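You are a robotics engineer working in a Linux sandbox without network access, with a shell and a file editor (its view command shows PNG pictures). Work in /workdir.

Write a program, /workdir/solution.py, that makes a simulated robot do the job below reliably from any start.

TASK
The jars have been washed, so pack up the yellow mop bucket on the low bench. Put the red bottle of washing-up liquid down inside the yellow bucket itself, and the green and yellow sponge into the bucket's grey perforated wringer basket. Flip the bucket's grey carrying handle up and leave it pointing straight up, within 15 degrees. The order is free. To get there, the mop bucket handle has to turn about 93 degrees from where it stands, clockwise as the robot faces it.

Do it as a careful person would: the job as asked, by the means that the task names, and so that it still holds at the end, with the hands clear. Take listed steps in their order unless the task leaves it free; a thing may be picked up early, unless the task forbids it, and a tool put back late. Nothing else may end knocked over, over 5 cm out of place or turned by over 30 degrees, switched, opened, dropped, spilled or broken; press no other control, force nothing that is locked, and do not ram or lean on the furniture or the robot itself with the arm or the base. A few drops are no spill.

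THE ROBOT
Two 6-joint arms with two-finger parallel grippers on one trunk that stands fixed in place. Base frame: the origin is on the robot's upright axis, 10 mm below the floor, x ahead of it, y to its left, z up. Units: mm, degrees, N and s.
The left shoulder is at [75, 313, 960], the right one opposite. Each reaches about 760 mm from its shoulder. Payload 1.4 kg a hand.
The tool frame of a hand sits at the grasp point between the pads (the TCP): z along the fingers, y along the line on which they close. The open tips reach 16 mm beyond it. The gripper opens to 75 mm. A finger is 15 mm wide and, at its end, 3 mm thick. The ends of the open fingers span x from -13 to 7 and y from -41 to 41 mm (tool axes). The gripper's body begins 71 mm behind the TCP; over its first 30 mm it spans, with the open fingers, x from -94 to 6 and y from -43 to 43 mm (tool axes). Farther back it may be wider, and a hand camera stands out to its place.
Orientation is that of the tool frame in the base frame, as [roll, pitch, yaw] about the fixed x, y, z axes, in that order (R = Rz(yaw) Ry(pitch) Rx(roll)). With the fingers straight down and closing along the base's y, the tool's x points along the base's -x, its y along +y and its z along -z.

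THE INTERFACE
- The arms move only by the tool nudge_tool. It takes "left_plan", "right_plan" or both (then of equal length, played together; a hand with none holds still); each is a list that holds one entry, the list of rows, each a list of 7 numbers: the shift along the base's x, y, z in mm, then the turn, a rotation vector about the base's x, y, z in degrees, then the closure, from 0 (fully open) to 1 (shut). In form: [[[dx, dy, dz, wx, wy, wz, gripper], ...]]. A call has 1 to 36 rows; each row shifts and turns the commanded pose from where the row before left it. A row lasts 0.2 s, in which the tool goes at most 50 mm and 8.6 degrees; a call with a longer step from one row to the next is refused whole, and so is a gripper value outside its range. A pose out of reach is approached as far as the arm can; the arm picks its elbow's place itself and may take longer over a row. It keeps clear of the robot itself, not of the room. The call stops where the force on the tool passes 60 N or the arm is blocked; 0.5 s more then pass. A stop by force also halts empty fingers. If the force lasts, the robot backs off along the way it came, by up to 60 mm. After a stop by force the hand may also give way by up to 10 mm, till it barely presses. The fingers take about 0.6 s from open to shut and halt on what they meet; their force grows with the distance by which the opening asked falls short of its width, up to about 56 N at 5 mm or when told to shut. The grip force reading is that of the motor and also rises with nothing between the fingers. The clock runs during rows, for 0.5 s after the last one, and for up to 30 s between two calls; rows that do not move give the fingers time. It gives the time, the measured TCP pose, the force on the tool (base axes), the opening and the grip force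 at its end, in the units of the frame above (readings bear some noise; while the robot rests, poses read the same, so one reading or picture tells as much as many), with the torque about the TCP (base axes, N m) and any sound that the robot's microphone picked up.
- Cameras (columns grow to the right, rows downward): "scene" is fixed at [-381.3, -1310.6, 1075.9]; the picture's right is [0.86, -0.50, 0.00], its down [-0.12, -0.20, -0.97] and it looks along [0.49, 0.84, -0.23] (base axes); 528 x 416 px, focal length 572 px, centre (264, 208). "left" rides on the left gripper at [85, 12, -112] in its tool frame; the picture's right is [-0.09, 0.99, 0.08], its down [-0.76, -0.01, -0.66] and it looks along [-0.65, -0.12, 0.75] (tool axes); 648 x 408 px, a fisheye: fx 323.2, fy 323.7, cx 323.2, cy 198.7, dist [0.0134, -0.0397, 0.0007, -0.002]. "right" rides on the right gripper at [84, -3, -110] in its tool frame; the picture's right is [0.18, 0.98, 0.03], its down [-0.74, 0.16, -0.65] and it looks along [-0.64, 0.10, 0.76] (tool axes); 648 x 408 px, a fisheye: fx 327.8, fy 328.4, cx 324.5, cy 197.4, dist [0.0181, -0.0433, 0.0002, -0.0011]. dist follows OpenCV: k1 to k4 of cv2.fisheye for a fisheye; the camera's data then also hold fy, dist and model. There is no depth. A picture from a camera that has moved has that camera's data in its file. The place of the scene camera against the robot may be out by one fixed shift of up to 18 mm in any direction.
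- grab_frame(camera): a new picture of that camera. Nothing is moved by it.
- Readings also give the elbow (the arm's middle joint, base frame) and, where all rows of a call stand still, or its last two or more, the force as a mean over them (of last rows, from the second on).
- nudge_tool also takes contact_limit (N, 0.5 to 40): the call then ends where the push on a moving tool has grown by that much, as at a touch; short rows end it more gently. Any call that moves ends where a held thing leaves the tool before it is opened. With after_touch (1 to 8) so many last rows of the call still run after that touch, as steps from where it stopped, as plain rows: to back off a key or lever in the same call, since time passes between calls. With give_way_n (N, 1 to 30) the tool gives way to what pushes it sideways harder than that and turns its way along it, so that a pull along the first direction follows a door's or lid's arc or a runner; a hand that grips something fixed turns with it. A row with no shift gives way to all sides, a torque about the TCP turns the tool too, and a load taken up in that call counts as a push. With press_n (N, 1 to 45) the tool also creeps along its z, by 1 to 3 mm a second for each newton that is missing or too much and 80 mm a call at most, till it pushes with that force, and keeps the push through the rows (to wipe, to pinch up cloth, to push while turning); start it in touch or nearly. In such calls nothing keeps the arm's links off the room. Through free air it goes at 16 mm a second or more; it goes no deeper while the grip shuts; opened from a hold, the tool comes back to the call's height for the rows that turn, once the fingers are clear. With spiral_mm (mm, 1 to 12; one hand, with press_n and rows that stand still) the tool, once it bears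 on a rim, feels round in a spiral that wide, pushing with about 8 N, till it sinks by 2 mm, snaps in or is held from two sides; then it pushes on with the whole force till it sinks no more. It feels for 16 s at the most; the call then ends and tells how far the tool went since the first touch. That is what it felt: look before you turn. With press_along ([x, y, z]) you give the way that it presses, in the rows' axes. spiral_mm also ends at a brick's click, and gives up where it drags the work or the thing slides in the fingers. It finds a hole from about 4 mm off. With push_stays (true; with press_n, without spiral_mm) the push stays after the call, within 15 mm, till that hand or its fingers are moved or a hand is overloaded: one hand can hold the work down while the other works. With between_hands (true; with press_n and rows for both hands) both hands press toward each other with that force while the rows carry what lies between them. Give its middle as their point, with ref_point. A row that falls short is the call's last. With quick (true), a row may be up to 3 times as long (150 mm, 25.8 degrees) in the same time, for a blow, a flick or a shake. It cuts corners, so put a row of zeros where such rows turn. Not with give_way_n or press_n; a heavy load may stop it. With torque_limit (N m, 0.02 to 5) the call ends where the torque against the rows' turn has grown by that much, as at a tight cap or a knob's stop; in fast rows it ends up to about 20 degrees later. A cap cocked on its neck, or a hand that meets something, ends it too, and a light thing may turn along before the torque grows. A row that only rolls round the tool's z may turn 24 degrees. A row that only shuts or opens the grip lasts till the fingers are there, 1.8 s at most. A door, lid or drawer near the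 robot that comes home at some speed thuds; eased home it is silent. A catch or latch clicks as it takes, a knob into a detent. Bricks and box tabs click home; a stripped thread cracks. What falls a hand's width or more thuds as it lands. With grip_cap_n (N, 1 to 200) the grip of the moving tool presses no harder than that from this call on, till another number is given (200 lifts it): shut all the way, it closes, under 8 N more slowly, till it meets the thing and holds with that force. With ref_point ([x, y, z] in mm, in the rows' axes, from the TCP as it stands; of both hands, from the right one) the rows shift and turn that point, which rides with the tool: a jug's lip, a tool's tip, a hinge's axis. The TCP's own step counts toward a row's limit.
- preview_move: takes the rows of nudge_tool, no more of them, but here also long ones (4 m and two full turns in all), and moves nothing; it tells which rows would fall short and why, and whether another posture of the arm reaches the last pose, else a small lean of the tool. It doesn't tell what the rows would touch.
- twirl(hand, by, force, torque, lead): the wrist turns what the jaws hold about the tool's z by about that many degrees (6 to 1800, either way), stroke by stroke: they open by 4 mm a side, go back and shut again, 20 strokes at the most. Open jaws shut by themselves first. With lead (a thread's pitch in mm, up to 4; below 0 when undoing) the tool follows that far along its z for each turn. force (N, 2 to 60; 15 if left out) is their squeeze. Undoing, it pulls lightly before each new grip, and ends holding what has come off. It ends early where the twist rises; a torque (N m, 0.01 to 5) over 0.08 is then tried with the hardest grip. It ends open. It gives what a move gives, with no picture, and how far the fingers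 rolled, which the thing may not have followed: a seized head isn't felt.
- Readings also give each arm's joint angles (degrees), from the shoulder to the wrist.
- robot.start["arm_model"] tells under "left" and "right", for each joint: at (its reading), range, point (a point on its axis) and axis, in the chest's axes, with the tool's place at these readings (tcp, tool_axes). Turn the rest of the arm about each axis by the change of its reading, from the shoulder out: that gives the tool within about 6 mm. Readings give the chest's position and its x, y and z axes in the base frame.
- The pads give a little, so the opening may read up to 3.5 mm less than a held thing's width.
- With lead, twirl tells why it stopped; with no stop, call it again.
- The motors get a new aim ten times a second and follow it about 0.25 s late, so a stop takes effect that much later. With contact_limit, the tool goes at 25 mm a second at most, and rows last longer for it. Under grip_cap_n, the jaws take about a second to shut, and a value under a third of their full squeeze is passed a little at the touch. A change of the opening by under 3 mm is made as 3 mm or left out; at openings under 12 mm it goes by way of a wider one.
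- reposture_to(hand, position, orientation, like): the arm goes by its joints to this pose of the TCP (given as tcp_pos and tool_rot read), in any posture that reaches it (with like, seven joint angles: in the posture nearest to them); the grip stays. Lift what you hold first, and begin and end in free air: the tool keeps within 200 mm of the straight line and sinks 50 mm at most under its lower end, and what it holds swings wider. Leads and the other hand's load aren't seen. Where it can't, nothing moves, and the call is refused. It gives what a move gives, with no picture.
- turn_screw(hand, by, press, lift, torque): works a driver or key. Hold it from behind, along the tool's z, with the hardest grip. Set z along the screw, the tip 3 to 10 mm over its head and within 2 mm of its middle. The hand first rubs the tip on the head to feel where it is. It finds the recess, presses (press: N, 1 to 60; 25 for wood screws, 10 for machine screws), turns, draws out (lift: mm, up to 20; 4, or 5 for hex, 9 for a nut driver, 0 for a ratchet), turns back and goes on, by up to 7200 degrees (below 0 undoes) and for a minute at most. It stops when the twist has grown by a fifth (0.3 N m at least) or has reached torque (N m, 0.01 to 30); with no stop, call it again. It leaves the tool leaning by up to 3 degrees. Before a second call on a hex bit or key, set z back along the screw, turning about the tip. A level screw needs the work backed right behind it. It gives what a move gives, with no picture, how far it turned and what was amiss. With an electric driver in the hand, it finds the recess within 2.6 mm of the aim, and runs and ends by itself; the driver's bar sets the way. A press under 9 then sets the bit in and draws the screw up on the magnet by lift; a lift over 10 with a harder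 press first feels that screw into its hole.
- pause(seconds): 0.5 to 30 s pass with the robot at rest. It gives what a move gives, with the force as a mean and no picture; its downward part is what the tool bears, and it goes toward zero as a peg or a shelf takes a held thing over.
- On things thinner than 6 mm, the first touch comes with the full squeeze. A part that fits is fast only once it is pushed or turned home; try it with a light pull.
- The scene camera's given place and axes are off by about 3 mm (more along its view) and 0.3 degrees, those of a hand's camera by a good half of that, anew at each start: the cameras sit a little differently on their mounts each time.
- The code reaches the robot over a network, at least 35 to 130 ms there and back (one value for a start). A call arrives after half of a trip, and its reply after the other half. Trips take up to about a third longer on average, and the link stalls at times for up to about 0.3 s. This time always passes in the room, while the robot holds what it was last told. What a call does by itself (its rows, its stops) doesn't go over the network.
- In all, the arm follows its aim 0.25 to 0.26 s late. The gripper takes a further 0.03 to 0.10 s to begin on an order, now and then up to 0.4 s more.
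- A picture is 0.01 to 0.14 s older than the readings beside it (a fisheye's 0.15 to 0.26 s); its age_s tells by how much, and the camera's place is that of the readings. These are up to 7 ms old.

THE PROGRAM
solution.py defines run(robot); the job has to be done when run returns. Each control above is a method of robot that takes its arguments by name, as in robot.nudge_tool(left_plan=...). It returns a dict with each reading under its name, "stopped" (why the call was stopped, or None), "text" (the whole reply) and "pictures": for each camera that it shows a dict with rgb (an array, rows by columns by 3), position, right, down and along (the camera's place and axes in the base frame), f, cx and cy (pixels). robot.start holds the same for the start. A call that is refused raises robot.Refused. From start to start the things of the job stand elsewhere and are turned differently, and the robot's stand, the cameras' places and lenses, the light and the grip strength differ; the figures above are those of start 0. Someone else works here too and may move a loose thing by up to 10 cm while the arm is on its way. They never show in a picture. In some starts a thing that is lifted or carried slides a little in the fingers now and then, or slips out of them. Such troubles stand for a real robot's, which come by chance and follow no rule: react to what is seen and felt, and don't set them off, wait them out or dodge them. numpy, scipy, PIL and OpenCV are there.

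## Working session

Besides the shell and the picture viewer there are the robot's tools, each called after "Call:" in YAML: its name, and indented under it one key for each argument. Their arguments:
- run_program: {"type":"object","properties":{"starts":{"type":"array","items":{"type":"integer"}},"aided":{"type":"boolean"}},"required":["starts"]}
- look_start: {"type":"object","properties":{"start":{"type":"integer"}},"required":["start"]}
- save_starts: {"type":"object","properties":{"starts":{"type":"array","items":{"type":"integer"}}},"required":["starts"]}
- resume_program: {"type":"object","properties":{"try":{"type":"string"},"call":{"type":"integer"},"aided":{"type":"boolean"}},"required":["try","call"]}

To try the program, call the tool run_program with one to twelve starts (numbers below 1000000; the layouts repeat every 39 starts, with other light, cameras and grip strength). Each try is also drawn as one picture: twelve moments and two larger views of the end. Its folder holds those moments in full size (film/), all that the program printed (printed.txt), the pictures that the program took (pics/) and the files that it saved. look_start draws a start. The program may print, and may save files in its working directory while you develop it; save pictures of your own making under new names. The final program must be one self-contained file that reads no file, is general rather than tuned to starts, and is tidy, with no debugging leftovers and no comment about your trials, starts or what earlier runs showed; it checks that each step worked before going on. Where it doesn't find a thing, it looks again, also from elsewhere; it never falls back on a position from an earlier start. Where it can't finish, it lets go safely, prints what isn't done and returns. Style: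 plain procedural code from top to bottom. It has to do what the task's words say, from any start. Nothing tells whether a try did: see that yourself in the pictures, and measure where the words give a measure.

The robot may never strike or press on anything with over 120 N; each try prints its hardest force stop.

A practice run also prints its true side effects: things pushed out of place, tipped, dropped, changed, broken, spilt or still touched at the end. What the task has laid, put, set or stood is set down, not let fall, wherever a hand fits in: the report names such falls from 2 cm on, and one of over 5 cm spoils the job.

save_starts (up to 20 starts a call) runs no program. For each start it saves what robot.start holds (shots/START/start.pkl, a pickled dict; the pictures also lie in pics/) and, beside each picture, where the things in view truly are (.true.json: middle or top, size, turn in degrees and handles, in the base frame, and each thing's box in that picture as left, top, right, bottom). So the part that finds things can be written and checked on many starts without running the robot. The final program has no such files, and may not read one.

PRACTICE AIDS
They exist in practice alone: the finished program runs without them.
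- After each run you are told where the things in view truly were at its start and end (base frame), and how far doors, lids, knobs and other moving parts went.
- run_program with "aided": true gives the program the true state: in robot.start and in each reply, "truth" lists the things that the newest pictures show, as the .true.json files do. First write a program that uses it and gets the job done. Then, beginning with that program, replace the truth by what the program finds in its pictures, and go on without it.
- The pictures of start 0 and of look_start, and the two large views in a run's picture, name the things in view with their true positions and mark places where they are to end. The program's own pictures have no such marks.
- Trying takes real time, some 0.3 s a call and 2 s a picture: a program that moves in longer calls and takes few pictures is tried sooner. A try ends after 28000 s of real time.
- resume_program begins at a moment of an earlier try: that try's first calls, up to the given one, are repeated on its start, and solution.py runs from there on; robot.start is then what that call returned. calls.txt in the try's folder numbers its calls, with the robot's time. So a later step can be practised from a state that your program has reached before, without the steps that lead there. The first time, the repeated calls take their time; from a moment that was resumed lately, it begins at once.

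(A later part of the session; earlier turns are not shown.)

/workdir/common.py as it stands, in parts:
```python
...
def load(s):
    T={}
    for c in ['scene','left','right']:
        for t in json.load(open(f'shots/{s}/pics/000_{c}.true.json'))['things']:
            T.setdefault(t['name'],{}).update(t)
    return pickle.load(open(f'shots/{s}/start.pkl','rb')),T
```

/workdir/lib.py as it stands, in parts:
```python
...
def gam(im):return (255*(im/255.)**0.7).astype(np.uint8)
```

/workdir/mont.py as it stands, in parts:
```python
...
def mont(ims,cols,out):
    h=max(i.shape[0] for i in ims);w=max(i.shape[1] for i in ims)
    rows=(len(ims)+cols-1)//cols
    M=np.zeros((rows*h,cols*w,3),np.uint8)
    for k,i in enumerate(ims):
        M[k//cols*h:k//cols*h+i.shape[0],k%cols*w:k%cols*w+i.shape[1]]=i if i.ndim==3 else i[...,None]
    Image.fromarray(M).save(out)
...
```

```bash
cd /workdir && cat x_move.py x_plan.py e5.py e6.py dev.py mk.sh lib.py common.py show.py
```

```text
def send(robot, w, hand, aims, **options):
    aims = [w['aim'][hand], *aims]
    rows = [[*map(float, b[:3, 3] - a[:3, 3]), *map(float, turn_between(a, b)), w['grip'][hand]] for a, b in zip(aims, aims[1:])]
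    for i in range(0, len(rows), 36):
        w['read'].update(robot.nudge_tool(**{hand + '_plan': [rows[i:i + 36]]}, **options))
        if w['read']['stopped']:
            print('STOP', w['read']['stopped'])
            w['aim'][hand] = read_pose(w, hand)
            return False
    w['aim'][hand] = aims[-1]
    return True

def swing(robot, w, hand, q, mm=30, deg=7):
    start = arm_joints(hand, w['aim'][hand])
    fine = arm_shape(hand, np.linspace(start, q, 21))[0]
    n = max(np.linalg.norm(np.diff(fine[:, :3, 3], axis=0), axis=1).max() / mm, np.linalg.norm(turn_between(fine[:-1], fine[1:]), axis=1).max() / deg)
    return send(robot, w, hand, arm_shape(hand, np.linspace(start, q, int(20 * n) + 2)[1:])[0])

def aim_for(w, hand, T):
    q, spare = joints_for(w, hand, T)
    if spare < 0: print('REACH', q, spare)
    return arm_shape(hand, q)[0]

def between(A, B, mm, deg=5):
    d, r = B[:3, 3] - A[:3, 3], turn_between(A, B)
    s = np.linspace(0, 1, int(max(np.linalg.norm(d) / mm, np.linalg.norm(r) / deg)) + 2)[1:, None]
    return pose((turn(s * r) @ A)[:, :3, :3], A[:3, 3] + s * d)

def slide(robot, w, hand, T, mm=15, **options):
    return send(robot, w, hand, between(w['aim'][hand], aim_for(w, hand, T), mm), **options)

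def grip(robot, w, hand, width, **options):
    w['grip'][hand] = 1 - width / OPEN
    return send(robot, w, hand, [w['aim'][hand]], **options)

def look(robot, w, camera, track=True):
    view = make_view(w, camera, robot.grab_frame(camera=camera)['pictures'][camera])
    if track: print('track', camera, track_bucket(w, view), w['state'][:4], w['state'][SLOT[camera]])
    return view

def facing(z, x, p):
    z = unit(z); x = np.array(x, float); x = unit(x - (x @ z) * z)
    return pose(np.column_stack([x, np.cross(z, x), z]), p)

def begin(robot):
    w = dict(read=dict(robot.start), mount={}, state=np.r_[500, 0, 385, np.zeros(25)], cov=first_covariance(), handle=93.)
    w['aim'] = {h: read_pose(w, h) for h in SIDE}; w['grip'] = {h: 0.0 for h in SIDE}
    print(search_bucket(w, [make_view(w, c, p) for c, p in robot.start['pictures'].items()]), w['state'][:4])
    return w

def rep(w, h, tag=''):
    r = w['read']
    print(tag, 't', r['t'], 'lag', read_pose(w, h)[:3, 3] - w['aim'][h][:3, 3], turn_between(w['aim'][h], read_pose(w, h)), 'at', tool_pose(w, h)[:3, 3], 'F', r[h + '_wrist_force'], 'w', r[h + '_width'], r[h + '_grasp_force'])

DOWN = np.diag([-1.0, 1, -1, 1])

def attitude(azimuth, lean, slope, roll):
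    return turn(vec(0, 0, azimuth)) @ turn(vec(0, -slope, 0)) @ turn(vec(lean, 0, 0)) @ turn(vec(0, 0, -roll)) @ DOWN

def room(w, hand, T, width, angle=None):
    q, spare = joints_for(w, hand, T)
    points, radii = arm_balls(hand, q + w['state'][SLOT[hand][:6]], width)
    points = points + (T - arm_shape(hand, q + w['state'][SLOT[hand][:6]])[0])[..., None, :3, 3]
    local = carry(inv(bucket_pose(w['state'])), points)
    x, y, z = np.moveaxis(points, -1, 0)
    other = np.minimum(local[..., 2], np.minimum(box_gap(x - 135, abs(y) - 430, abs(z - 840) - 45), np.hypot(x, y) - 75))
    if w.get('jar') is not None:
        other = np.minimum(other, box_gap(np.hypot(x - w['jar'][0], y - w['jar'][1]) - 180, local[..., 2] - 445))
    return spare, bucket_gap(local) - radii, handle_gap(carry(inv(handle_frame(w['handle'] if angle is None else angle)), local)) - radii, other - radii

EDGE_MID = np.array([[7, 7, 0], [7, -7, 0], [-17, 5, 0], [-17, -5, 0.]])
EDGE_TIP = np.array([[6, 3, 15], [6, -3, 15], [-8, 3, 16], [-8, -3, 16.]])

def handle_stroke(w, hand, p, angles):
    """poses [angles, candidates], ramp, outward normal"""
    frames = (bucket_pose(w['state']) @ handle_frame(angles))
    spot = vec((HANDLE[0] + 8.7) * sin(p[:, 0]), -(HANDLE[1] + 8.7) * cos(p[:, 0]), -4.3)
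    out = unit(vec(sin(p[:, 0]) / HANDLE[0], -cos(p[:, 0]) / HANDLE[1], 0)) @ np.swapaxes(frames[:, :3, :3], 1, 2)
    spot, lift = carry(frames, spot), frames[:, None, :3, 2]
    s = np.clip(1 - angles / 75, 0, 1)[:, None, None]
    a = p[:, 1:4] + s * p[:, 4:7]
    T = attitude(atan2(spot[..., 1] - ARM_BASE[hand][1], spot[..., 0] - ARM_BASE[hand][0]), a[..., 0], a[..., 1], a[..., 2])
    mid, tip = carry(T, EDGE_MID), carry(T, EDGE_TIP)
    back = (mid - tip).mean(2)
    normal = (back * out).sum(-1, keepdims=True) * lift - (back * lift).sum(-1, keepdims=True) * out
    k = (mid * normal[:, :, None]).sum(-1).argmax(-1)[..., None, None]
    mid, tip = (np.take_along_axis(e, k, 2)[:, :, 0] for e in (mid, tip))
    ramp = atan2(((mid - tip) * lift).sum(-1), ((mid - tip) * out).sum(-1))
    return shift(spot - mid) @ T, ramp, out

def plan_handle(w, hand, want=68):
    angles = np.array([93, 75, 50, 25, 0.])
    def parts(p):
        T, ramp, out = handle_stroke(w, hand, p, angles)
        T = np.concatenate([T, [shift(30 * out[0]) @ T[0]]])
        spare, b, hd, o = room(w, hand, T, 0, np.r_[angles, 93][:, None])
        return ramp, spare.min(0), np.minimum(b, hd + 3)[..., 16:].min((0, 2)), o.min((0, 2))
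    def cost(p):
        ramp, spare, g, o = parts(p)
        return (abs(ramp[0] - want) + np.maximum(0, abs(ramp[-1] - 10) - 30) + 5 * np.maximum(0, 5 - spare) + 2 * np.maximum(0, 12 - g) + 2 * np.maximum(0, 30 - o)
                + (p[:, 0] / 20) ** 2 + ((p[:, 4:] / 20) ** 2).sum(1) + (p[:, 3] / 80) ** 2)
    p, c = optimise(cost, [-62, -70, -30, -115, -50, -50, -50], [62, 70, 80, 115, 50, 50, 50])
    ramp, spare, g, o = parts(p[None])
    return c, hand, p, f'{hand} {c:.0f} {p} ramp {ramp[[0,-1],0]} sp {spare[0]:.0f} g {g[0]:.0f} o {o[0]:.0f}'

def run(robot):
    w = begin(robot); T = robot.truth; h = 'right'
    w['jar'] = T.get('jar lid', {}).get('centre')
    swing(robot, w, 'left', np.array([35, -10, 95, 70, 90, 0.]))
    c, h, p, txt = plan_handle(w, h); print(txt)
    def at(a, off):
        P, ramp, out = handle_stroke(w, h, p[None], np.array([float(a)]))
        return shift(off * out[0, 0]) @ P[0, 0]
    swing(robot, w, h, joints_for(w, h, shift(130 * UP) @ at(93, 35))[0]); look(robot, w, h); rep(w, h)
    slide(robot, w, h, shift(50 * UP) @ at(93, 35)); look(robot, w, h); rep(w, h)
    slide(robot, w, h, at(93, 30)); look(robot, w, h); rep(w, h)
    for a, off in [(93, 10), (93, 0), (93, -8), (89, -8), (85, -8), (81, -8), (77, -8), (70, -8), (60, -8), (50, -8), (40, -8), (30, -8), (20, -8), (10, -8), (0, -8), (10, -8), (15, 30)]:
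        slide(robot, w, h, at(a, off), 4); look(robot, w, h, False); rep(w, h, f"{a} {off} now {T['mop bucket handle']['now']} {T['mop bucket handle']['pivot']}")
    robot.pause(seconds=10); look(robot, w, 'scene', False); print(T['mop bucket handle'])

def lookout(w, hand, target):
    d = target - ARM_BASE[hand]; az = atan2(d[1], d[0]); r = np.clip(np.hypot(*d[:2]) - 190, 230, 400)
    return joints_for(w, hand, shift([*(ARM_BASE[hand][:2] + r * unit(d[:2])), w['state'][2] + 520]) @ attitude(az, 0, 0, 0))[0]

def run(robot):
    w = begin(robot)
    c = w['state'][:3]; left = np.cross(UP, unit(c * [1, 1, 0]))
    for h in SIDE:
        swing(robot, w, h, lookout(w, h, c + 280 * SIDE[h] * left)); look(robot, w, h)
    look(robot, w, 'scene')
    swing(robot, w, 'right', lookout(w, h, np.array([450, -450, 400.]))); look(robot, w, h)


# ================= DEV wrapper
import pickle as _pk, traceback as _tb, time as _time
class _Spy:
    def __init__(s, robot):
        s.r=robot; s.start=robot.start; s.Refused=robot.Refused; s.log=[]; s.calls=[]; s.last=dict(robot.start); s.truth={}
        s.note(robot.start)
        for c,p in robot.start['pictures'].items(): s.pic(c,p)
    def note(s,r):
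        for t in r.get('truth') or []: s.truth.setdefault(t['name'],{}).update(t)
    def pic(s,c,p):
        import copy
        s.log.append(dict(tag=f"c{len(s.calls)}",cam=c,pic=p,truth=copy.deepcopy(s.truth),read={k:v for k,v in s.last.items() if k not in('pictures','truth','text')}))
    def __getattr__(s,name):
        def call(**kw):
            r=getattr(s.r,name)(**kw); s.last.update(r); s.note(r)
            s.calls.append((name,kw,{k:v for k,v in r.items() if k!='pictures'}))
            if name=='grab_frame': s.pic(kw['camera'],r['pictures'][kw['camera']])
            return r
        return call
_run=run
def run(robot):
    global SPY
    np.set_printoptions(precision=1,suppress=True,linewidth=200)
    SPY=_Spy(robot)
    try: _run(SPY)
    except Exception: print(_tb.format_exc())
    print('calls',len(SPY.calls),'t',SPY.last['t'],'cpu',round(_time.process_time()))
    _pk.dump(SPY.log,open('log.pkl','wb')); _pk.dump(SPY.calls,open('calls.pkl','wb'))
cat src/a_head.py src/b_cam.py src/c_bucket.py src/e_room.py x_plan.py x_move.py $1 dev.py > solution.py
import pickle,glob,sys,time,os
from common import *
from mont import mont
SRC=''.join(open(f).read() for f in sorted(glob.glob('src/*.py')))
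exec(SRC)
from vis0 import truepose
np.set_printoptions(precision=2,suppress=True,linewidth=220)
def replay(run,upto=99):
    L=pickle.load(open(run+'/log.pkl','rb'))[:upto]
    w=dict(read=L[0]['read'],mount={},state=np.r_[500,0,385,np.zeros(25)],cov=first_covariance(),handle=93.)
    V=[make_view(w,l['cam'],l['pic']) for l in L[:3]];search_bucket(w,V)
    for l in L[3:]:
        w['read']=l['read'];V.append(make_view(w,l['cam'],l['pic']));track_bucket(w,V[-1])
    return w,V,L
def gam(im):return (255*(im/255.)**0.7).astype(np.uint8)
import json,pickle,numpy as np
def load(s):
    T={}
    for c in ['scene','left','right']:
        for t in json.load(open(f'shots/{s}/pics/000_{c}.true.json'))['things']:
            T.setdefault(t['name'],{}).update(t)
    return pickle.load(open(f'shots/{s}/start.pkl','rb')),T
import sys,pickle,cv2,numpy as np
from mont import mont
L=pickle.load(open(sys.argv[1]+'/log.pkl','rb'))
idx=eval(sys.argv[2]);ims=[]
for i in idx:
    if i>=len(L):break
    im=(255*(L[i]['pic']['rgb']/255.)**0.7).astype(np.uint8)
    cv2.putText(im,f"{i} {L[i]['cam']} {L[i]['tag']}",(10,25),0,.7,(255,0,255),2);ims.append(im)
mont(ims,int(sys.argv[3]) if len(sys.argv)>3 else 3,'v/a.png')
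```

View /workdir/start0/pics/000_scene.png

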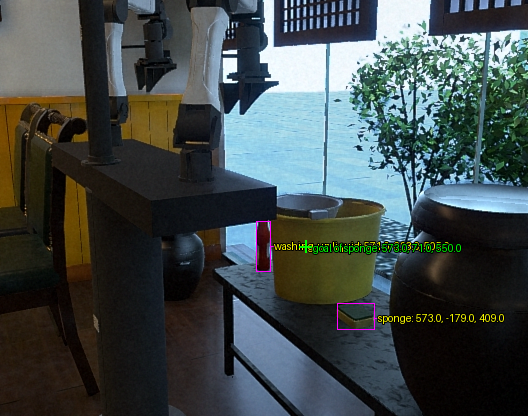

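```bash
cd /workdir && export OMP_NUM_THREADS=1 OPENBLAS_NUM_THREADS=1 && cat summ.py t2.py t3.py mont.py && python summ.py && python -c "
from common import *
s,T=load(0)
for k,v in T.items(): print(k,v)
"
```

```text
import json,pickle,sys,glob
for s in range(40):
    T={}
    seen={}
    for c in ['scene','left','right']:
        for t in json.load(open(f'shots/{s}/pics/000_{c}.true.json'))['things']:
            T[t['name']]=t
            if 'box' in t: seen.setdefault(t['name'],[]).append(c[0])
    st=pickle.load(open(f'shots/{s}/start.pkl','rb'))
    b=T.get('washing-up liquid',{});sp=T.get('sponge',{});m=T.get('mop bucket',{});h=T.get('mop bucket handle',{})
    print(s,'bot',b.get('centre'),b.get('size'),b.get('yaw'),'sp',sp.get('centre'),'bask',m.get('top'),m.get('size'),m.get('yaw'),'piv',h.get('pivot'),h.get('axis'),h.get('now'),h.get('handles'), [k for k in T if k not in('washing-up liquid','sponge','mop bucket','mop bucket handle')])
print(st.keys())
for k,v in st.items():
    if k!='pictures': print(k,v)
print({k:(v if k!='rgb' else v.shape) for k,v in st['pictures']['left'].items()})
import pickle
exec(''.join(open(f'src/{f}.py').read() for f in ['a_head','b_cam']))
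np.set_printoptions(precision=2,suppress=True,linewidth=200)
for run in ['006_start18','006_start4','006_start24']:
    C=pickle.load(open(f'runs/{run}/calls.pkl','rb'));L=pickle.load(open(f'runs/{run}/log.pkl','rb'))
    w=dict(read=L[0]['read']);aim={h:read_pose(w,h) for h in SIDE}
    print(run)
    for n,kw,r in C[:24]:
        if n!='nudge_tool':continue
        h='left' if 'left_plan' in kw else 'right'
        q0=arm_joints(h,aim[h])
        for row in kw[h+'_plan'][0]:
            aim[h]=pose((turn(row[3:6])@aim[h])[:3,:3],aim[h][:3,3]+row[:3])
        w['read']=r
        if r['stopped']:aim[h]=read_pose(w,h);continue
        qa=arm_joints(h,aim[h]);q=joints_now(w,h)
        J=(arm_shape(h,q+1e-3*np.eye(6))[0]-arm_shape(h,q)[0])[:,2,3]/np.radians(1e-3)/1000
        print(r['t'],h,r[h+'_width'],'dq',q-qa,'moved',np.round(qa-q0),'deg/10N',np.degrees(-J*10/[80,80,80,10,10,10]),'Fz',r[h+'_wrist_force'][2])
import time,sys
from common import *
exec(''.join(open(f'src/{f}.py').read() for f in ['a_head','b_cam','c_bucket','e_room']))
from vis0 import truepose
np.set_printoptions(precision=0,suppress=True,linewidth=200)
X=np.array([1.,0,0]);Y=np.array([0,1.,0])
DOWN=np.diag([-1.,1,-1,1])
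def gap(hand,T,B,width):
    q=arm_joints(hand,T);sp=np.minimum(q-JOINT_MIN,JOINT_MAX-q).min(-1)
    P,r=arm_balls(hand,q,width)
    P=P+(T-arm_shape(hand,q)[0])[...,None,:3,3]
    P=carry(inv(B),P)
    return (np.minimum(np.minimum(bucket_gap(P),handle_gap(carry(inv(handle_frame(93.)),P))),P[...,2]+8)-r).min(-1),sp,q
SP=vec(*np.meshgrid([-42,0,42],[-27,27],[-12,12])).reshape(-1,3)
def one(s):
    st,T=load(s);Rb,pb=truepose(T);B=pose(Rb,pb);out=f'{s} yaw {atan2(Rb[1,0],Rb[0,0]):.0f} '
    for h in ['right','left']:
        c=carry(B,np.array([[BASKET_X,0,157]]))[0];az=atan2(*(c-ARM_BASE[h])[[1,0]])
        def parts(p):
            G=shift(vec(p[:,0],0,2))@turn(vec(0,-p[:,1],0))@DOWN
            P=shift(c+p[:,2:5])@turn(az*UP)@turn(vec(p[:,5],-p[:,6],0))@turn(vec(0,0,p[:,7]))@DOWN
            S=P@inv(G)
            g,sp,q=gap(h,P,B,66)
            gs=bucket_gap(carry(inv(B)@S,SP)).min(-1)-3
            return S[:,2,3]-c[2]-15,g,sp,gs,q
        def cost(p):
            f,g,sp,gs,q=parts(p)
            return f+5*np.maximum(0,6-g)+5*np.maximum(0,1-sp)+3*np.maximum(0,-gs)
        p,cc=optimise(cost,[-32,5,-60,-60,10,-50,-10,-118],[32,40,60,60,130,50,75,118],120)
        f,g,sp,gs,q=parts(p[None])
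        out+=f'| {h} R {np.hypot(*(c-ARM_BASE[h])[:2]):.0f} fall {f[0]:.0f} g {g[0]:.0f} sp {sp[0]:.0f} {p if h=="right" else ""}'
    h='left';c=carry(B,np.array([[-100,0,0]]))[0];az=atan2(*(c-ARM_BASE[h])[[1,0]])
    ZS=np.array([0,30,60,100,280.])
    def parts(p):
        foot=carry(B,vec(p[:,0],p[:,1],4))
        P=shift(foot+203*UP)@turn(vec(0,0,az+p[:,2]))@turn(vec(0,-p[:,3],0))@DOWN
        g,sp,q=gap(h,shift(ZS[:,None]*UP)[:,None]@P,B,45)
        wall=-ellipse_gap(p[:,0],p[:,1],155,112)-39;bk=np.hypot(p[:,0]-BASKET_X,p[:,1])-112-39
        return g.min(0),sp.min(0),np.minimum(wall+8,bk)
    def cost(p):
        g,sp,b=parts(p);return -np.minimum(g,b)+5*np.maximum(0,1-sp)
    p,cc=optimise(cost,[-130,-70,-130,-50],[-60,70,130,60]);g,sp,b=parts(p[None])
    return out+f'| bottle R {np.hypot(*(c-ARM_BASE[h])[:2]):.0f} g {g[0]:.0f} b {b[0]:.0f} sp {sp[0]:.0f} {p}'
from multiprocessing import Pool
for o in Pool(2).map(one,range(39)):print(o)
import sys,pickle,numpy as np,cv2
from PIL import Image
def mont(ims,cols,out):
    h=max(i.shape[0] for i in ims);w=max(i.shape[1] for i in ims)
    rows=(len(ims)+cols-1)//cols
    M=np.zeros((rows*h,cols*w,3),np.uint8)
    for k,i in enumerate(ims):
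        M[k//cols*h:k//cols*h+i.shape[0],k%cols*w:k%cols*w+i.shape[1]]=i if i.ndim==3 else i[...,None]
    Image.fromarray(M).save(out)
if __name__=='__main__':
    cam=sys.argv[1];a,b=int(sys.argv[2]),int(sys.argv[3])
    ims=[]
    for s in range(a,b):
        st=pickle.load(open(f'shots/{s}/start.pkl','rb'))
        im=st['pictures'][cam]['rgb'].copy()
        cv2.putText(im,str(s),(10,30),0,1,(255,0,255),2)
        ims.append(im)
    mont(ims,int(sys.argv[4]),sys.argv[5])
0 bot [571.0, 323.0, 505.0] [78.0, 50.0, 225.0] 63.0 sp [573.0, -179.0, 409.0] bask [573.0, 71.0, 550.0] [91.0, 91.0] 164.0 piv [635.0, 53.0, 639.0] [-0.96, 0.28, 0.0] 93.0 [[675.0, 190.0, 631.0]] []
1 bot [491.0, 268.0, 489.0] [78.0, 50.0, 225.0] -114.0 sp [371.0, -186.0, 393.0] bask [508.0, 29.0, 534.0] [91.0, 91.0] -178.0 piv [573.0, 31.0, 623.0] [-1.0, -0.04, 0.0] 93.0 [[568.0, 174.0, 615.0]] ['jar lid']
2 bot [579.0, 343.0, 493.0] [78.0, 50.0, 225.0] -93.0 sp [392.0, -195.0, 397.0] bask [621.0, 111.0, 537.0] [91.0, 91.0] 0.0 piv [557.0, 110.0, 626.0] [1.0, 0.01, 0.0] 93.0 [[558.0, -33.0, 619.0]] []
3 bot [523.0, 327.0, 494.0] [78.0, 50.0, 225.0] -39.0 sp [491.0, -197.0, 398.0] bask [458.0, 68.0, 538.0] [91.0, 91.0] -165.0 piv [521.0, 85.0, 627.0] [-0.97, -0.26, 0.0] 93.0 [[484.0, 223.0, 620.0]] []
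4 bot [400.0, 406.0, 492.0] [78.0, 50.0, 225.0] 160.0 sp [395.0, -232.0, 396.0] bask [464.0, 56.0, 536.0] [91.0, 91.0] 170.0 piv [527.0, 45.0, 625.0] [-0.99, 0.17, 0.0] 93.0 [[552.0, 185.0, 618.0]] []
5 bot [543.0, 451.0, 492.0] [78.0, 50.0, 225.0] -91.0 sp [495.0, -161.0, 396.0] bask [507.0, 248.0, 537.0] [91.0, 91.0] -178.0 piv [572.0, 250.0, 626.0] [-1.0, -0.04, 0.0] 93.0 [[566.0, 393.0, 618.0]] []
6 bot [538.0, 409.0, 497.0] [78.0, 50.0, 225.0] 159.0 sp [461.0, -54.0, 401.0] bask [577.0, 203.0, 541.0] [91.0, 91.0] 2.0 piv [512.0, 202.0, 630.0] [1.0, 0.03, 0.0] 93.0 [[516.0, 59.0, 623.0]] []
7 bot [324.0, 405.0, 494.0] [78.0, 50.0, 225.0] 86.0 sp [423.0, -121.0, 398.0] bask [553.0, 159.0, 539.0] [91.0, 91.0] 23.0 piv [493.0, 133.0, 628.0] [0.92, 0.4, 0.0] 93.0 [[550.0, 2.0, 620.0]] []
8 bot [466.0, 292.0, 488.0] [78.0, 50.0, 225.0] -34.0 sp [534.0, -306.0, 391.0] bask [565.0, -30.0, 532.0] [91.0, 91.0] -7.0 piv [501.0, -22.0, 621.0] [0.99, -0.13, 0.0] 93.0 [[482.0, -164.0, 614.0]] []
9 bot [468.0, 341.0, 490.0] [78.0, 50.0, 225.0] -23.0 sp [528.0, -305.0, 394.0] bask [597.0, 67.0, 534.0] [91.0, 91.0] 6.0 piv [532.0, 61.0, 623.0] [0.99, 0.1, 0.0] 93.0 [[547.0, -81.0, 616.0]] []
10 bot [534.0, 383.0, 496.0] [78.0, 50.0, 225.0] 71.0 sp [612.0, -180.0, 400.0] bask [487.0, 141.0, 541.0] [91.0, 91.0] -169.0 piv [551.0, 154.0, 630.0] [-0.98, -0.19, 0.0] 93.0 [[524.0, 294.0, 622.0]] []
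11 bot [46.0, 557.0, 487.0] [78.0, 50.0, 225.0] -70.0 sp [585.0, 127.0, 390.0] bask [334.0, 334.0, 531.0] [91.0, 91.0] -123.0 piv [369.0, 388.0, 620.0] [-0.54, -0.84, 0.0] 93.0 [[249.0, 466.0, 613.0]] []
12 bot [342.0, 364.0, 495.0] [78.0, 50.0, 225.0] 151.0 sp [396.0, -144.0, 399.0] bask [479.0, 94.0, 540.0] [91.0, 91.0] 179.0 piv [543.0, 94.0, 629.0] [-1.0, 0.01, 0.0] 93.0 [[545.0, 236.0, 622.0]] []
13 bot [429.0, 295.0, 497.0] [78.0, 50.0, 225.0] 115.0 sp [458.0, -137.0, 401.0] bask None [376.0, 273.0, 290.0] 4.0 piv [524.0, 76.0, 631.0] [1.0, 0.06, 0.0] 93.0 [[533.0, -66.0, 623.0]] []
14 bot [605.0, 348.0, 501.0] [78.0, 50.0, 225.0] -124.0 sp [556.0, -199.0, 405.0] bask [482.0, 32.0, 546.0] [91.0, 91.0] -175.0 piv [547.0, 38.0, 635.0] [-1.0, -0.08, 0.0] 93.0 [[535.0, 180.0, 628.0]] []
15 bot [528.0, 198.0, 495.0] [78.0, 50.0, 225.0] 59.0 sp [451.0, -243.0, 399.0] bask [595.0, -52.0, 540.0] [91.0, 91.0] -8.0 piv [531.0, -43.0, 629.0] [0.99, -0.15, 0.0] 93.0 [[510.0, -184.0, 621.0]] ['jar lid']
16 bot [494.0, 365.0, 486.0] [78.0, 50.0, 225.0] -77.0 sp [441.0, -146.0, 390.0] bask [434.0, 70.0, 530.0] [91.0, 91.0] -169.0 piv [497.0, 82.0, 619.0] [-0.98, -0.19, 0.0] 93.0 [[471.0, 222.0, 612.0]] []
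17 bot [536.0, 434.0, 501.0] [78.0, 50.0, 225.0] -146.0 sp [433.0, -164.0, 404.0] bask [514.0, 123.0, 545.0] [91.0, 91.0] -172.0 piv [578.0, 132.0, 634.0] [-0.99, -0.13, 0.0] 93.0 [[559.0, 273.0, 627.0]] []
18 bot [450.0, 424.0, 503.0] [78.0, 50.0, 225.0] 2.0 sp [421.0, -188.0, 407.0] bask [475.0, 16.0, 548.0] [91.0, 91.0] -87.0 piv [471.0, 81.0, 637.0] [0.05, -1.0, 0.0] 93.0 [[329.0, 74.0, 629.0]] []
19 bot [551.0, 301.0, 492.0] [78.0, 50.0, 225.0] -80.0 sp [501.0, -204.0, 395.0] bask [630.0, 29.0, 536.0] [91.0, 91.0] -6.0 piv [565.0, 35.0, 625.0] [1.0, -0.1, 0.0] 93.0 [[551.0, -107.0, 618.0]] []
20 bot [529.0, 232.0, 487.0] [78.0, 50.0, 225.0] -93.0 sp [412.0, -291.0, 391.0] bask [634.0, -14.0, 532.0] [91.0, 91.0] -12.0 piv [571.0, -1.0, 621.0] [0.98, -0.2, 0.0] 93.0 [[542.0, -141.0, 613.0]] []
21 bot [397.0, 406.0, 499.0] [78.0, 50.0, 225.0] 65.0 sp [558.0, -81.0, 403.0] bask [580.0, 133.0, 543.0] [91.0, 91.0] -16.0 piv [518.0, 151.0, 632.0] [0.96, -0.28, 0.0] 93.0 [[479.0, 13.0, 625.0]] []
22 bot [397.0, 354.0, 500.0] [78.0, 50.0, 225.0] -86.0 sp [483.0, -240.0, 404.0] bask None None None piv [595.0, 116.0, 633.0] [1.0, 0.0, 0.0] 93.0 [[595.0, -27.0, 626.0]] []
23 bot [440.0, 278.0, 489.0] [78.0, 50.0, 225.0] -169.0 sp [398.0, -251.0, 393.0] bask None None None piv [544.0, -20.0, 623.0] [1.0, 0.02, 0.0] 93.0 [[547.0, -163.0, 615.0]] ['jar lid']
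24 bot [442.0, 182.0, 487.0] [78.0, 50.0, 225.0] 29.0 sp [355.0, -306.0, 391.0] bask [564.0, -94.0, 531.0] [91.0, 91.0] -4.0 piv [499.0, -90.0, 620.0] [1.0, -0.06, 0.0] 93.0 [[490.0, -233.0, 613.0]] []
25 bot [399.0, 415.0, 497.0] [78.0, 50.0, 225.0] 13.0 sp [508.0, -142.0, 401.0] bask [472.0, 115.0, 541.0] [91.0, 91.0] -165.0 piv [535.0, 133.0, 630.0] [-0.96, -0.26, 0.0] 93.0 [[497.0, 270.0, 623.0]] []
26 bot [463.0, 415.0, 496.0] [78.0, 50.0, 225.0] 7.0 sp [513.0, -199.0, 399.0] bask [567.0, 130.0, 540.0] [91.0, 91.0] -4.0 piv [502.0, 135.0, 629.0] [1.0, -0.07, 0.0] 93.0 [[492.0, -8.0, 622.0]] []
27 bot [492.0, 355.0, 492.0] [78.0, 50.0, 225.0] 129.0 sp [569.0, -263.0, 396.0] bask [530.0, -56.0, 536.0] [91.0, 91.0] -99.0 piv [541.0, 8.0, 625.0] [-0.16, -0.99, 0.0] 93.0 [[400.0, 31.0, 618.0]] []
28 bot [512.0, 354.0, 501.0] [78.0, 50.0, 225.0] -42.0 sp [494.0, -224.0, 405.0] bask [556.0, -17.0, 545.0] [91.0, 91.0] -88.0 piv [554.0, 47.0, 634.0] [0.04, -1.0, 0.0] 93.0 [[411.0, 41.0, 627.0]] []
29 bot [501.0, 221.0, 498.0] [78.0, 50.0, 225.0] 5.0 sp [608.0, -228.0, 402.0] bask None [376.0, 273.0, 290.0] -160.0 piv [549.0, -20.0, 632.0] [-0.94, -0.34, 0.0] 93.0 [[500.0, 114.0, 624.0]] []
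30 bot [460.0, 301.0, 488.0] [78.0, 50.0, 225.0] -36.0 sp [387.0, -304.0, 392.0] bask [512.0, -55.0, 532.0] [91.0, 91.0] -151.0 piv [569.0, -23.0, 621.0] [-0.87, -0.49, 0.0] 93.0 [[499.0, 102.0, 614.0]] []
31 bot [431.0, 313.0, 503.0] [78.0, 50.0, 225.0] -49.0 sp [461.0, -145.0, 407.0] bask [610.0, 108.0, 548.0] [91.0, 91.0] 9.0 piv [546.0, 98.0, 637.0] [0.99, 0.16, 0.0] 93.0 [[569.0, -43.0, 630.0]] []
32 bot [611.0, 265.0, 500.0] [78.0, 50.0, 225.0] 139.0 sp [385.0, -214.0, 404.0] bask [644.0, 37.0, 545.0] [91.0, 91.0] -8.0 piv [580.0, 46.0, 634.0] [0.99, -0.13, 0.0] 93.0 [[561.0, -96.0, 626.0]] []
33 bot [442.0, 402.0, 501.0] [78.0, 50.0, 225.0] 98.0 sp [456.0, -275.0, 405.0] bask [616.0, 29.0, 546.0] [91.0, 91.0] -86.0 piv [612.0, 94.0, 635.0] [0.07, -1.0, 0.0] 93.0 [[469.0, 83.0, 627.0]] []
34 bot [365.0, 397.0, 502.0] [78.0, 50.0, 225.0] -98.0 sp [472.0, -170.0, 406.0] bask [571.0, 138.0, 547.0] [91.0, 91.0] 74.0 piv [554.0, 75.0, 636.0] [0.27, 0.96, 0.0] 93.0 [[691.0, 37.0, 629.0]] ['jar lid']
35 bot [478.0, 335.0, 499.0] [78.0, 50.0, 225.0] -55.0 sp [447.0, -293.0, 403.0] bask [556.0, 137.0, 544.0] [91.0, 91.0] 89.0 piv [555.0, 72.0, 633.0] [0.01, 1.0, 0.0] 93.0 [[698.0, 70.0, 625.0]] []
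36 bot [398.0, 289.0, 488.0] [78.0, 50.0, 225.0] -96.0 sp [502.0, -172.0, 392.0] bask [462.0, 33.0, 532.0] [91.0, 91.0] -158.0 piv [522.0, 57.0, 621.0] [-0.93, -0.37, 0.0] 93.0 [[469.0, 190.0, 614.0]] []
37 bot [437.0, 335.0, 486.0] [78.0, 50.0, 225.0] -76.0 sp [463.0, -241.0, 389.0] bask [620.0, 10.0, 530.0] [91.0, 91.0] -80.0 piv [609.0, 74.0, 619.0] [0.17, -0.99, 0.0] 93.0 [[468.0, 50.0, 612.0]] []
38 bot [592.0, 350.0, 486.0] [78.0, 50.0, 225.0] 26.0 sp [443.0, -197.0, 389.0] bask [633.0, 43.0, 530.0] [91.0, 91.0] 12.0 piv [570.0, 30.0, 619.0] [0.98, 0.2, 0.0] 93.0 [[599.0, -110.0, 612.0]] []
39 bot [571.0, 323.0, 505.0] [78.0, 50.0, 225.0] 63.0 sp [573.0, -178.0, 409.0] bask [573.0, 71.0, 550.0] [91.0, 91.0] 164.0 piv [635.0, 53.0, 639.0] [-0.96, 0.28, 0.0] 93.0 [[675.0, 190.0, 631.0]] []
dict_keys(['stopped', 'text', 't', 'left_tcp_pos', 'left_tool_rot', 'left_wrist_force', 'left_moment', 'left_width', 'left_grasp_force', 'left_joint angles', 'left_elbow', 'right_tcp_pos', 'right_tool_rot', 'right_wrist_force', 'right_moment', 'right_width', 'right_grasp_force', 'right_joint angles', 'right_elbow', 'chest position', 'chest axes', 'pictures', 'arm_model'])
stopped None
text t: 0.0
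left_tcp_pos: [292.1, 561.9, 921.8]
left_tool_rot: [179.1, -0.1, -179.7]
left_wrist_force: [-0.3, -0.7, 1.1]
left_moment: [0.03, 0.0, 0.02]
left_width: 75.0
left_grasp_force: 0.1
left_joint angles: [-43.2, 24.4, 0.0, 88.1, 66.9, 90.7, -42.9]
left_elbow: [153.9, 388.2, 1200.0]
right_tcp_pos: [262.5, -71.1, 997.6]
right_tool_rot: [179.5, -0.1, -179.9]
right_wrist_force: [-0.1, -0.2, 0.2]
right_moment: [0.03, -0.01, -0.02]
right_width: 75.0
right_grasp_force: 0.1
right_joint angles: [42.6, 14.0, 0.0, 84.8, 80.9, 89.5, 42.5]
right_elbow: [121.9, -243.1, 1215.9]
chest position: [-0.0, 0.1, 959.9]
chest axes: [[1.0, 0.0, 0.0], [0.0, 1.0, 0.0], [0.0, 0.0, 1.0]]
t 0.0
left_tcp_pos [292.1, 561.9, 921.8]
left_tool_rot [179.1, -0.1, -179.7]
left_wrist_force [-0.3, -0.7, 1.1]
left_moment [0.03, 0.0, 0.02]
left_width 75.0
left_grasp_force 0.1
left_joint angles [-43.2, 24.4, 0.0, 88.1, 66.9, 90.7, -42.9]
left_elbow [153.9, 388.2, 1200.0]
right_tcp_pos [262.5, -71.1, 997.6]
right_tool_rot [179.5, -0.1, -179.9]
right_wrist_force [-0.1, -0.2, 0.2]
right_moment [0.03, -0.01, -0.02]
right_width 75.0
right_grasp_force 0.1
right_joint angles [42.6, 14.0, 0.0, 84.8, 80.9, 89.5, 42.5]
right_elbow [121.9, -243.1, 1215.9]
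chest position [-0.0, 0.1, 959.9]
chest axes [[1.0, 0.0, 0.0], [0.0, 1.0, 0.0], [0.0, 0.0, 1.0]]
arm_model {'left': {'at': [-43.21, 24.43, 0.0, 88.08, 66.95, 90.68, -42.95], 'range': [[-148.0, 173.0], [-88.0, 118.0], [0.0, 0.0], [2.0, 175.0], [-88.0, 88.0], [2.0, 178.0], [-118.0, 118.0]], 'point': [[60.0, 300.0, -40.9], [74.6, 313.7, 0.0], [74.6, 313.7, 0.0], [154.2, 388.4, 240.4], [335.9, 559.1, 202.0], [365.2, 586.7, 128.4], [336.3, 560.2, 92.7]], 'axis': [[0.0, 0.0, -1.0], [-0.6847, 0.7289, 0.0], [0.0, 0.0, 0.0], [-0.6847, 0.7289, 0.0], [-0.6847, 0.7289, 0.0], [0.7288, 0.6846, 0.0096], [0.0011, -0.0152, 0.9999]], 'slides': [False, False, False, False, False, False, False], 'tcp': [292.2, 561.9, -38.2], 'tool_axes': [[-1.0, -0.0046, 0.0011], [-0.0046, 0.9999, 0.0152], [-0.0011, 0.0152, -0.9999]]}, 'right': {'at': [42.61, 14.02, 0.0, 84.77, 80.91, 89.53, 42.52], 'range': [[-148.0, 173.0], [-88.0, 118.0], [0.0, 0.0], [2.0, 175.0], [-88.0, 88.0], [2.0, 178.0], [-118.0, 118.0]], 'point': [[60.0, -300.0, -40.9], [74.7, -286.4, 0.0], [74.7, -286.4, 0.0], [121.8, -243.1, 256.1], [306.7, -73.0, 278.0], [336.1, -46.0, 204.2], [306.9, -72.4, 168.7]], 'axis': [[0.0, 0.0, 1.0], [-0.677, 0.736, 0.0], [0.0, 0.0, 0.0], [-0.677, 0.736, 0.0], [-0.677, 0.736, 0.0], [-0.736, -0.677, -0.0051], [-0.0018, 0.0095, -1.0]], 'slides': [False, False, False, False, False, False, False], 'tcp': [262.7, -71.3, 37.8], 'tool_axes': [[-1.0, -0.0016, 0.0018], [-0.0015, 1.0, 0.0095], [-0.0018, 0.0095, -1.0]]}}
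{'position': array([ 213.5,  564.6, 1031.6]), 'right': array([ 0.0415,  0.9969, -0.067 ]), 'down': array([0.8314, 0.0027, 0.5558]), 'along': array([ 0.5542, -0.0787, -0.8286]), 'f': 322.9, 'cx': 316.0, 'cy': 197.3, 'fy': 323.5, 'dist': array([ 0.0253, -0.0293,  0.0019, -0.0014]), 'model': 'fisheye', 'age_s': 0.193, 'rgb': (408, 648, 3)}
washing-up liquid {'name': 'washing-up liquid', 'centre': [571.0, 323.0, 505.0], 'size': [78.0, 50.0, 225.0], 'yaw': 63.0, 'tilt': 0, 'foot_top_z': [393.0, 618.0], 'box': [444, 153, 486, 227]}
sponge {'name': 'sponge', 'centre': [573.0, -179.0, 409.0], 'corners': [[608.0, -137.0, 422.0], [548.0, -131.0, 396.0], [539.0, -220.0, 396.0], [598.0, -226.0, 396.0]], 'top_z': 424.0, 'box': [239, 102, 285, 142]}
mop bucket {'name': 'mop bucket', 'top': [573.0, 71.0, 550.0], 'size': [91.0, 91.0], 'yaw': 164.0}
mop bucket handle {'name': 'mop bucket handle', 'centre': [661.0, 142.0, 634.0], 'handles': [[675.0, 190.0, 631.0]], 'moves': 'turns', 'axis': [-0.96, 0.28, 0.0], 'pivot': [635.0, 53.0, 639.0], 'now': 93.0, 'shut_open': [93.0, -93.0], 'box': [404, 153, 438, 219]}
```

```bash
cd /workdir && export OMP_NUM_THREADS=1 OPENBLAS_NUM_THREADS=1 && cat > t6.py <<'E'
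from lib import *
ims=[]
for s in [0,10,27]:
    L=pickle.load(open(f'runs/010_start{s}/log.pkl','rb'))
    ims+=[gam(L[i]['pic']['rgb']) for i in (3,4,6)]
mont(ims,3,'v/a.png')
E
python t6.py; cat vis0.py | head -30; cat runs/006_start4/printed.txt | head -60
```

```text
import numpy as np, cv2
from scipy.ndimage import map_coordinates
from kin import *
def axes(pic):
    M=np.column_stack([pic['right'],pic['down'],pic['along']]);u,_,v=np.linalg.svd(M);return u@v
def proj(pic,P):
    """camera-frame points -> pixels"""
    r=np.hypot(P[...,0],P[...,1])+1e-9
    if 'dist' in pic:
        t=np.minimum(np.arctan2(r,P[...,2]),1.45);k=pic['dist']
        s=t*(1+k[0]*t**2+k[1]*t**4+k[2]*t**6+k[3]*t**8)/r
    else: s=1/np.maximum(P[...,2],1)
    return np.stack([pic['cx']+pic['f']*s*P[...,0],pic['cy']+pic.get('fy',pic['f'])*s*P[...,1]],-1)
def yellow(rgb):
    f=cv2.GaussianBlur(rgb.astype(np.float32),(0,0),0.6);r,g,b=f[...,0],f[...,1],f[...,2]
    Y=np.clip((np.minimum(r,1.3*g)-b-np.maximum(0,g-1.15*r)*2-np.maximum(0,r-1.5*g))/(np.maximum(r,g)+12),0,0.6)/0.6
    import os;m=os.environ.get('M','a')
    f=rgb.astype(np.float32)/255
    if m=='b':f=f**2.2
    if m=='c':f=f**1.5
    f=cv2.GaussianBlur(f,(0,0),0.6)
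    return Y,(f[...,0]+f[...,1])/2-f[...,2]
SH=dict(ra=178,rb=128,rz=264,rw=5,rh=6,ba=148,bb=105,bz=4,bw=4,wa=174,wb=124,kx=64.5,kr=98,kz=286,kw=4,kh=4,ha=193,hb=143,hw=7,hh=5,hz=246,n=2.0,hn=2.0)
def ring(a,b,z,cx=0,N=48,n=2,t=None):
    t=np.linspace(0,2*np.pi,N+1) if t is None else t
    c,s=np.cos(t),np.sin(t);k=(abs(c)**n+abs(s)**n)**(-1/n)
    return np.column_stack([cx+a*c*k,b*s*k,np.full(len(t),float(z))])
def hpose(P,S,ang):
    return P@Rot.from_euler('x',ang-90,degrees=True).as_matrix().T+[0,0,S['hz']]
def tube(C,w,h,eye,up=np.array([0,0,1.])):
True [532.1  47.  375.7 170.7]
{'washing-up liquid': {'name': 'washing-up liquid', 'centre': [400.0, 406.0, 492.0], 'size': [78.0, 50.0, 225.0], 'yaw': 160.0, 'tilt': 0, 'foot_top_z': [379.0, 604.0]}, 'sponge': {'name': 'sponge', 'centre': [395.0, -232.0, 396.0], 'corners': [[437.0, -199.0, 383.0], [381.0, -180.0, 383.0], [352.0, -264.0, 396.0], [408.0, -284.0, 383.0]], 'top_z': 411.0}, 'mop bucket': {'name': 'mop bucket', 'top': [464.0, 56.0, 536.0], 'size': [91.0, 91.0], 'yaw': 170.0}, 'mop bucket handle': {'name': 'mop bucket handle', 'centre': [543.0, 136.0, 621.0], 'handles': [[552.0, 185.0, 618.0]], 'moves': 'turns', 'axis': [-0.99, 0.17, 0.0], 'pivot': [527.0, 45.0, 625.0], 'now': 93.0, 'shut_open': [93.0, -93.0]}}
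track left True [534.6  45.4 375.3 170.3] [ 0.5  0.1  0.3 -1.1  0.1 -0.6 -0.3  1.1  0.9]
 t 8.3 lag [2.5 0.7 5. ] [ 0.3 -0.5  0.2] at [401.5 405.1 711.5] F [-1.2, -1.8, 2.9] w 74.9 0.0
track left True [535.8  44.8 375.9 170.2] [ 0.4  0.4 -0.2 -0.8  0.2 -0.8 -0.7  1.1  0.2]
 t 10.2 lag [-0.7 -1.5  3.3] [-0.1 -0.  -0.1] at [400.6 403.8 630.7] F [-3.2, -0.2, 5.0] w 74.9 0.0
track left True [536.3  44.7 376.  170.1] [ 0.3  0.5 -0.4 -0.8  0.2 -1.  -0.9  0.9 -0.4]
 t 12.2 lag [-0.  -0.8  3.2] [-0.3 -0.   0.1] at [400.8 404.5 581. ] F [-1.1, -1.5, 3.2] w 74.9 0.0
shut t 13.4 lag [1.3 0.6 2.3] [ 0.1 -0.3  0.1] at [402.1 405.9 580.1] F [-1.3, 0.3, 0.5] w 30.0 53.9
track left True [536.5  44.7 376.  170. ] [ 0.3  0.6 -0.5 -0.9  0.2 -1.1 -0.9  0.8 -0.6]
t: 13.4
left_tcp_pos: [399.9, 403.7, 582.6]
left_tool_rot: [179.6, 16.4, -163.8]
left_wrist_force: [-1.3, 0.3, 0.5]
left_mean force: [-1.21, -0.4, 1.46]
left_moment: [0.0, -0.09, -0.01]
left_width: 30.0
left_grasp_force: 53.9
left_joint angles: [-16.8, 65.8, 0.0, 112.2, -14.3, 90.3, -0.5]
left_elbow: [309.8, 375.1, 1068.0]
right_tcp_pos: [284.9, -458.3, 1064.2]
right_tool_rot: [-179.7, 24.5, 144.9]
right_wrist_force: [2.1, -0.5, 1.8]
right_mean force: [2.26, -0.94, 2.24]
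right_moment: [-0.03, 0.05, -0.11]
right_width: 74.9
right_grasp_force: 0.0
right_joint angles: [-35.0, -9.5, 0.0, 94.5, 70.4, 90.3, 0.1]
right_elbow: [41.1, -287.1, 1219.9]
left joints allow a turn about the tool's z of: [120.0, -120.0]
chest position: [0.1, 0.0, 959.9]
chest axes: [[1.0, 0.0, 0.0], [0.0, 1.0, 0.0], [0.0, 0.0, 1.0]]
lift t 14.9 lag [-30.8  -9.5 -21.4] [-1.5  4.6  0.4] at [369.1 396.3 587.3] F [1.3, 0.1, -15.0] w 30.0 54.0
track left True [536.6  44.9 376.1 170. ] [ 0.3  0.7 -0.4 -0.6  0.3 -1.  -1.   0.6 -1.2]
{'name': 'washing-up liquid', 'centre': [360.0, 392.0, 499.0], 'size': [78.0, 50.0, 225.0], 'yaw': 160.0, 'tilt': 4, 'foot_top_z': [384.0, 614.0]}
lift t 19.3 lag [-14.9  -6.3 -29.5] [-1.5  4.9  0.1] at [385.  399.5 859.2] F [-2.4, -0.7, -13.8] w 30.0 54.4
track left True [536.7  44.6 376.6 170. ] [ 0.3  0.6 -0.7 -0.7  0.3 -0.6 -1.2  0.9 -1.5]
track scene True [536.5  44.9 376.8 170. ] [ -0.    0.2  -0.3  -2.6 -12.8 -12. ]
{'name': 'washing-up liquid', 'centre': [375.0, 397.0, 770.0], 'size': [78.0, 50.0, 225.0], 'yaw': 160.0, 'tilt': 3, 'foot_top_z': [655.0, 885.0]}
REACH [-25.4  73.5 -80.8  76.   89.7   0.5] -101.47849712886303
over t 27.1 lag [  12.7   -5.1 -138.4] [10.4 23.1  0.2] at [ 457.8  115.1 1180.6] F [-2.5, 1.9, -10.7] w 30.0 54.0
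track left None [536.5  44.9 376.8 170. ] [ 0.3  0.6 -0.7 -0.7  0.3 -0.6 -1.2  1.  -1.3]
track scene True [536.4  45.  376.9 170. ] [  0.1   0.2  -0.3  -2.8 -13.2 -13. ]
{'name': 'washing-up liquid', 'centre': [473.0, 103.0, 1088.0], 'size': [78.0, 50.0, 225.0], 'yaw': 108.0, 'tilt': 13, 'foot_top_z': [968.0, 1208.0]}
REACH [-25.5  85.5 -55.6  64.1  89.7   0.5] -76.32298715842876
in t 31.2 lag [ -18.9    8.6 -116.2] [ 8.3 17.6 -0.1] at [ 577.6   56.4 1047.3] F [-0.6, -0.4, -10.9] w 30.0 54.1
track left None [536.4  45.  376.9 170. ] [ 0.3  0.6 -0.7 -0.7  0.3 -0.6 -1.2  1.  -1.2]
REACH [-25.7  99.8 -56.4  49.8  89.7   0.5] -77.06452208039428
in t 33.2 lag [ -27.9   13.9 -123.3] [ 9.  18.8  0.1] at [615.3  37.3 953.4] F [-5.7, 2.3, -10.3] w 30.0 53.4
track left None [536.4  45.  376.9 170. ] [ 0.3  0.6 -0.7 -0.7  0.3 -0.6 -1.2  1.  -1.2]
{'name': 'washing-up liquid', 'centre': [600.0, 39.0, 859.0], 'size': [78.0, 50.0, 225.0], 'yaw': 108.0, 'tilt': 7, 'foot_top_z': [742.0, 977.0]}
REACH [-25.7 105.3 -68.9  44.2  89.7   0.5] -89.58004876129208
STOP stopped in row 2 (left hand): the force on the tool changed by as much as was asked; the commanded pose now lies on the row's line, as far along as the tool got
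touch t 34.4 lag [0. 0. 0.] [0. 0. 0.] at [580.3  52.  873.6] F [1.3, -0.8, -7.3] w 29.6 53.8
t: 34.4
left_tcp_pos: [576.3, 51.3, 874.2]
left_tool_rot: [179.0, 50.9, 153.4]
left_wrist_force: [1.3, -0.8, -7.3]
left_moment: [-0.07, -0.11, -0.02]
left_width: 29.6
```

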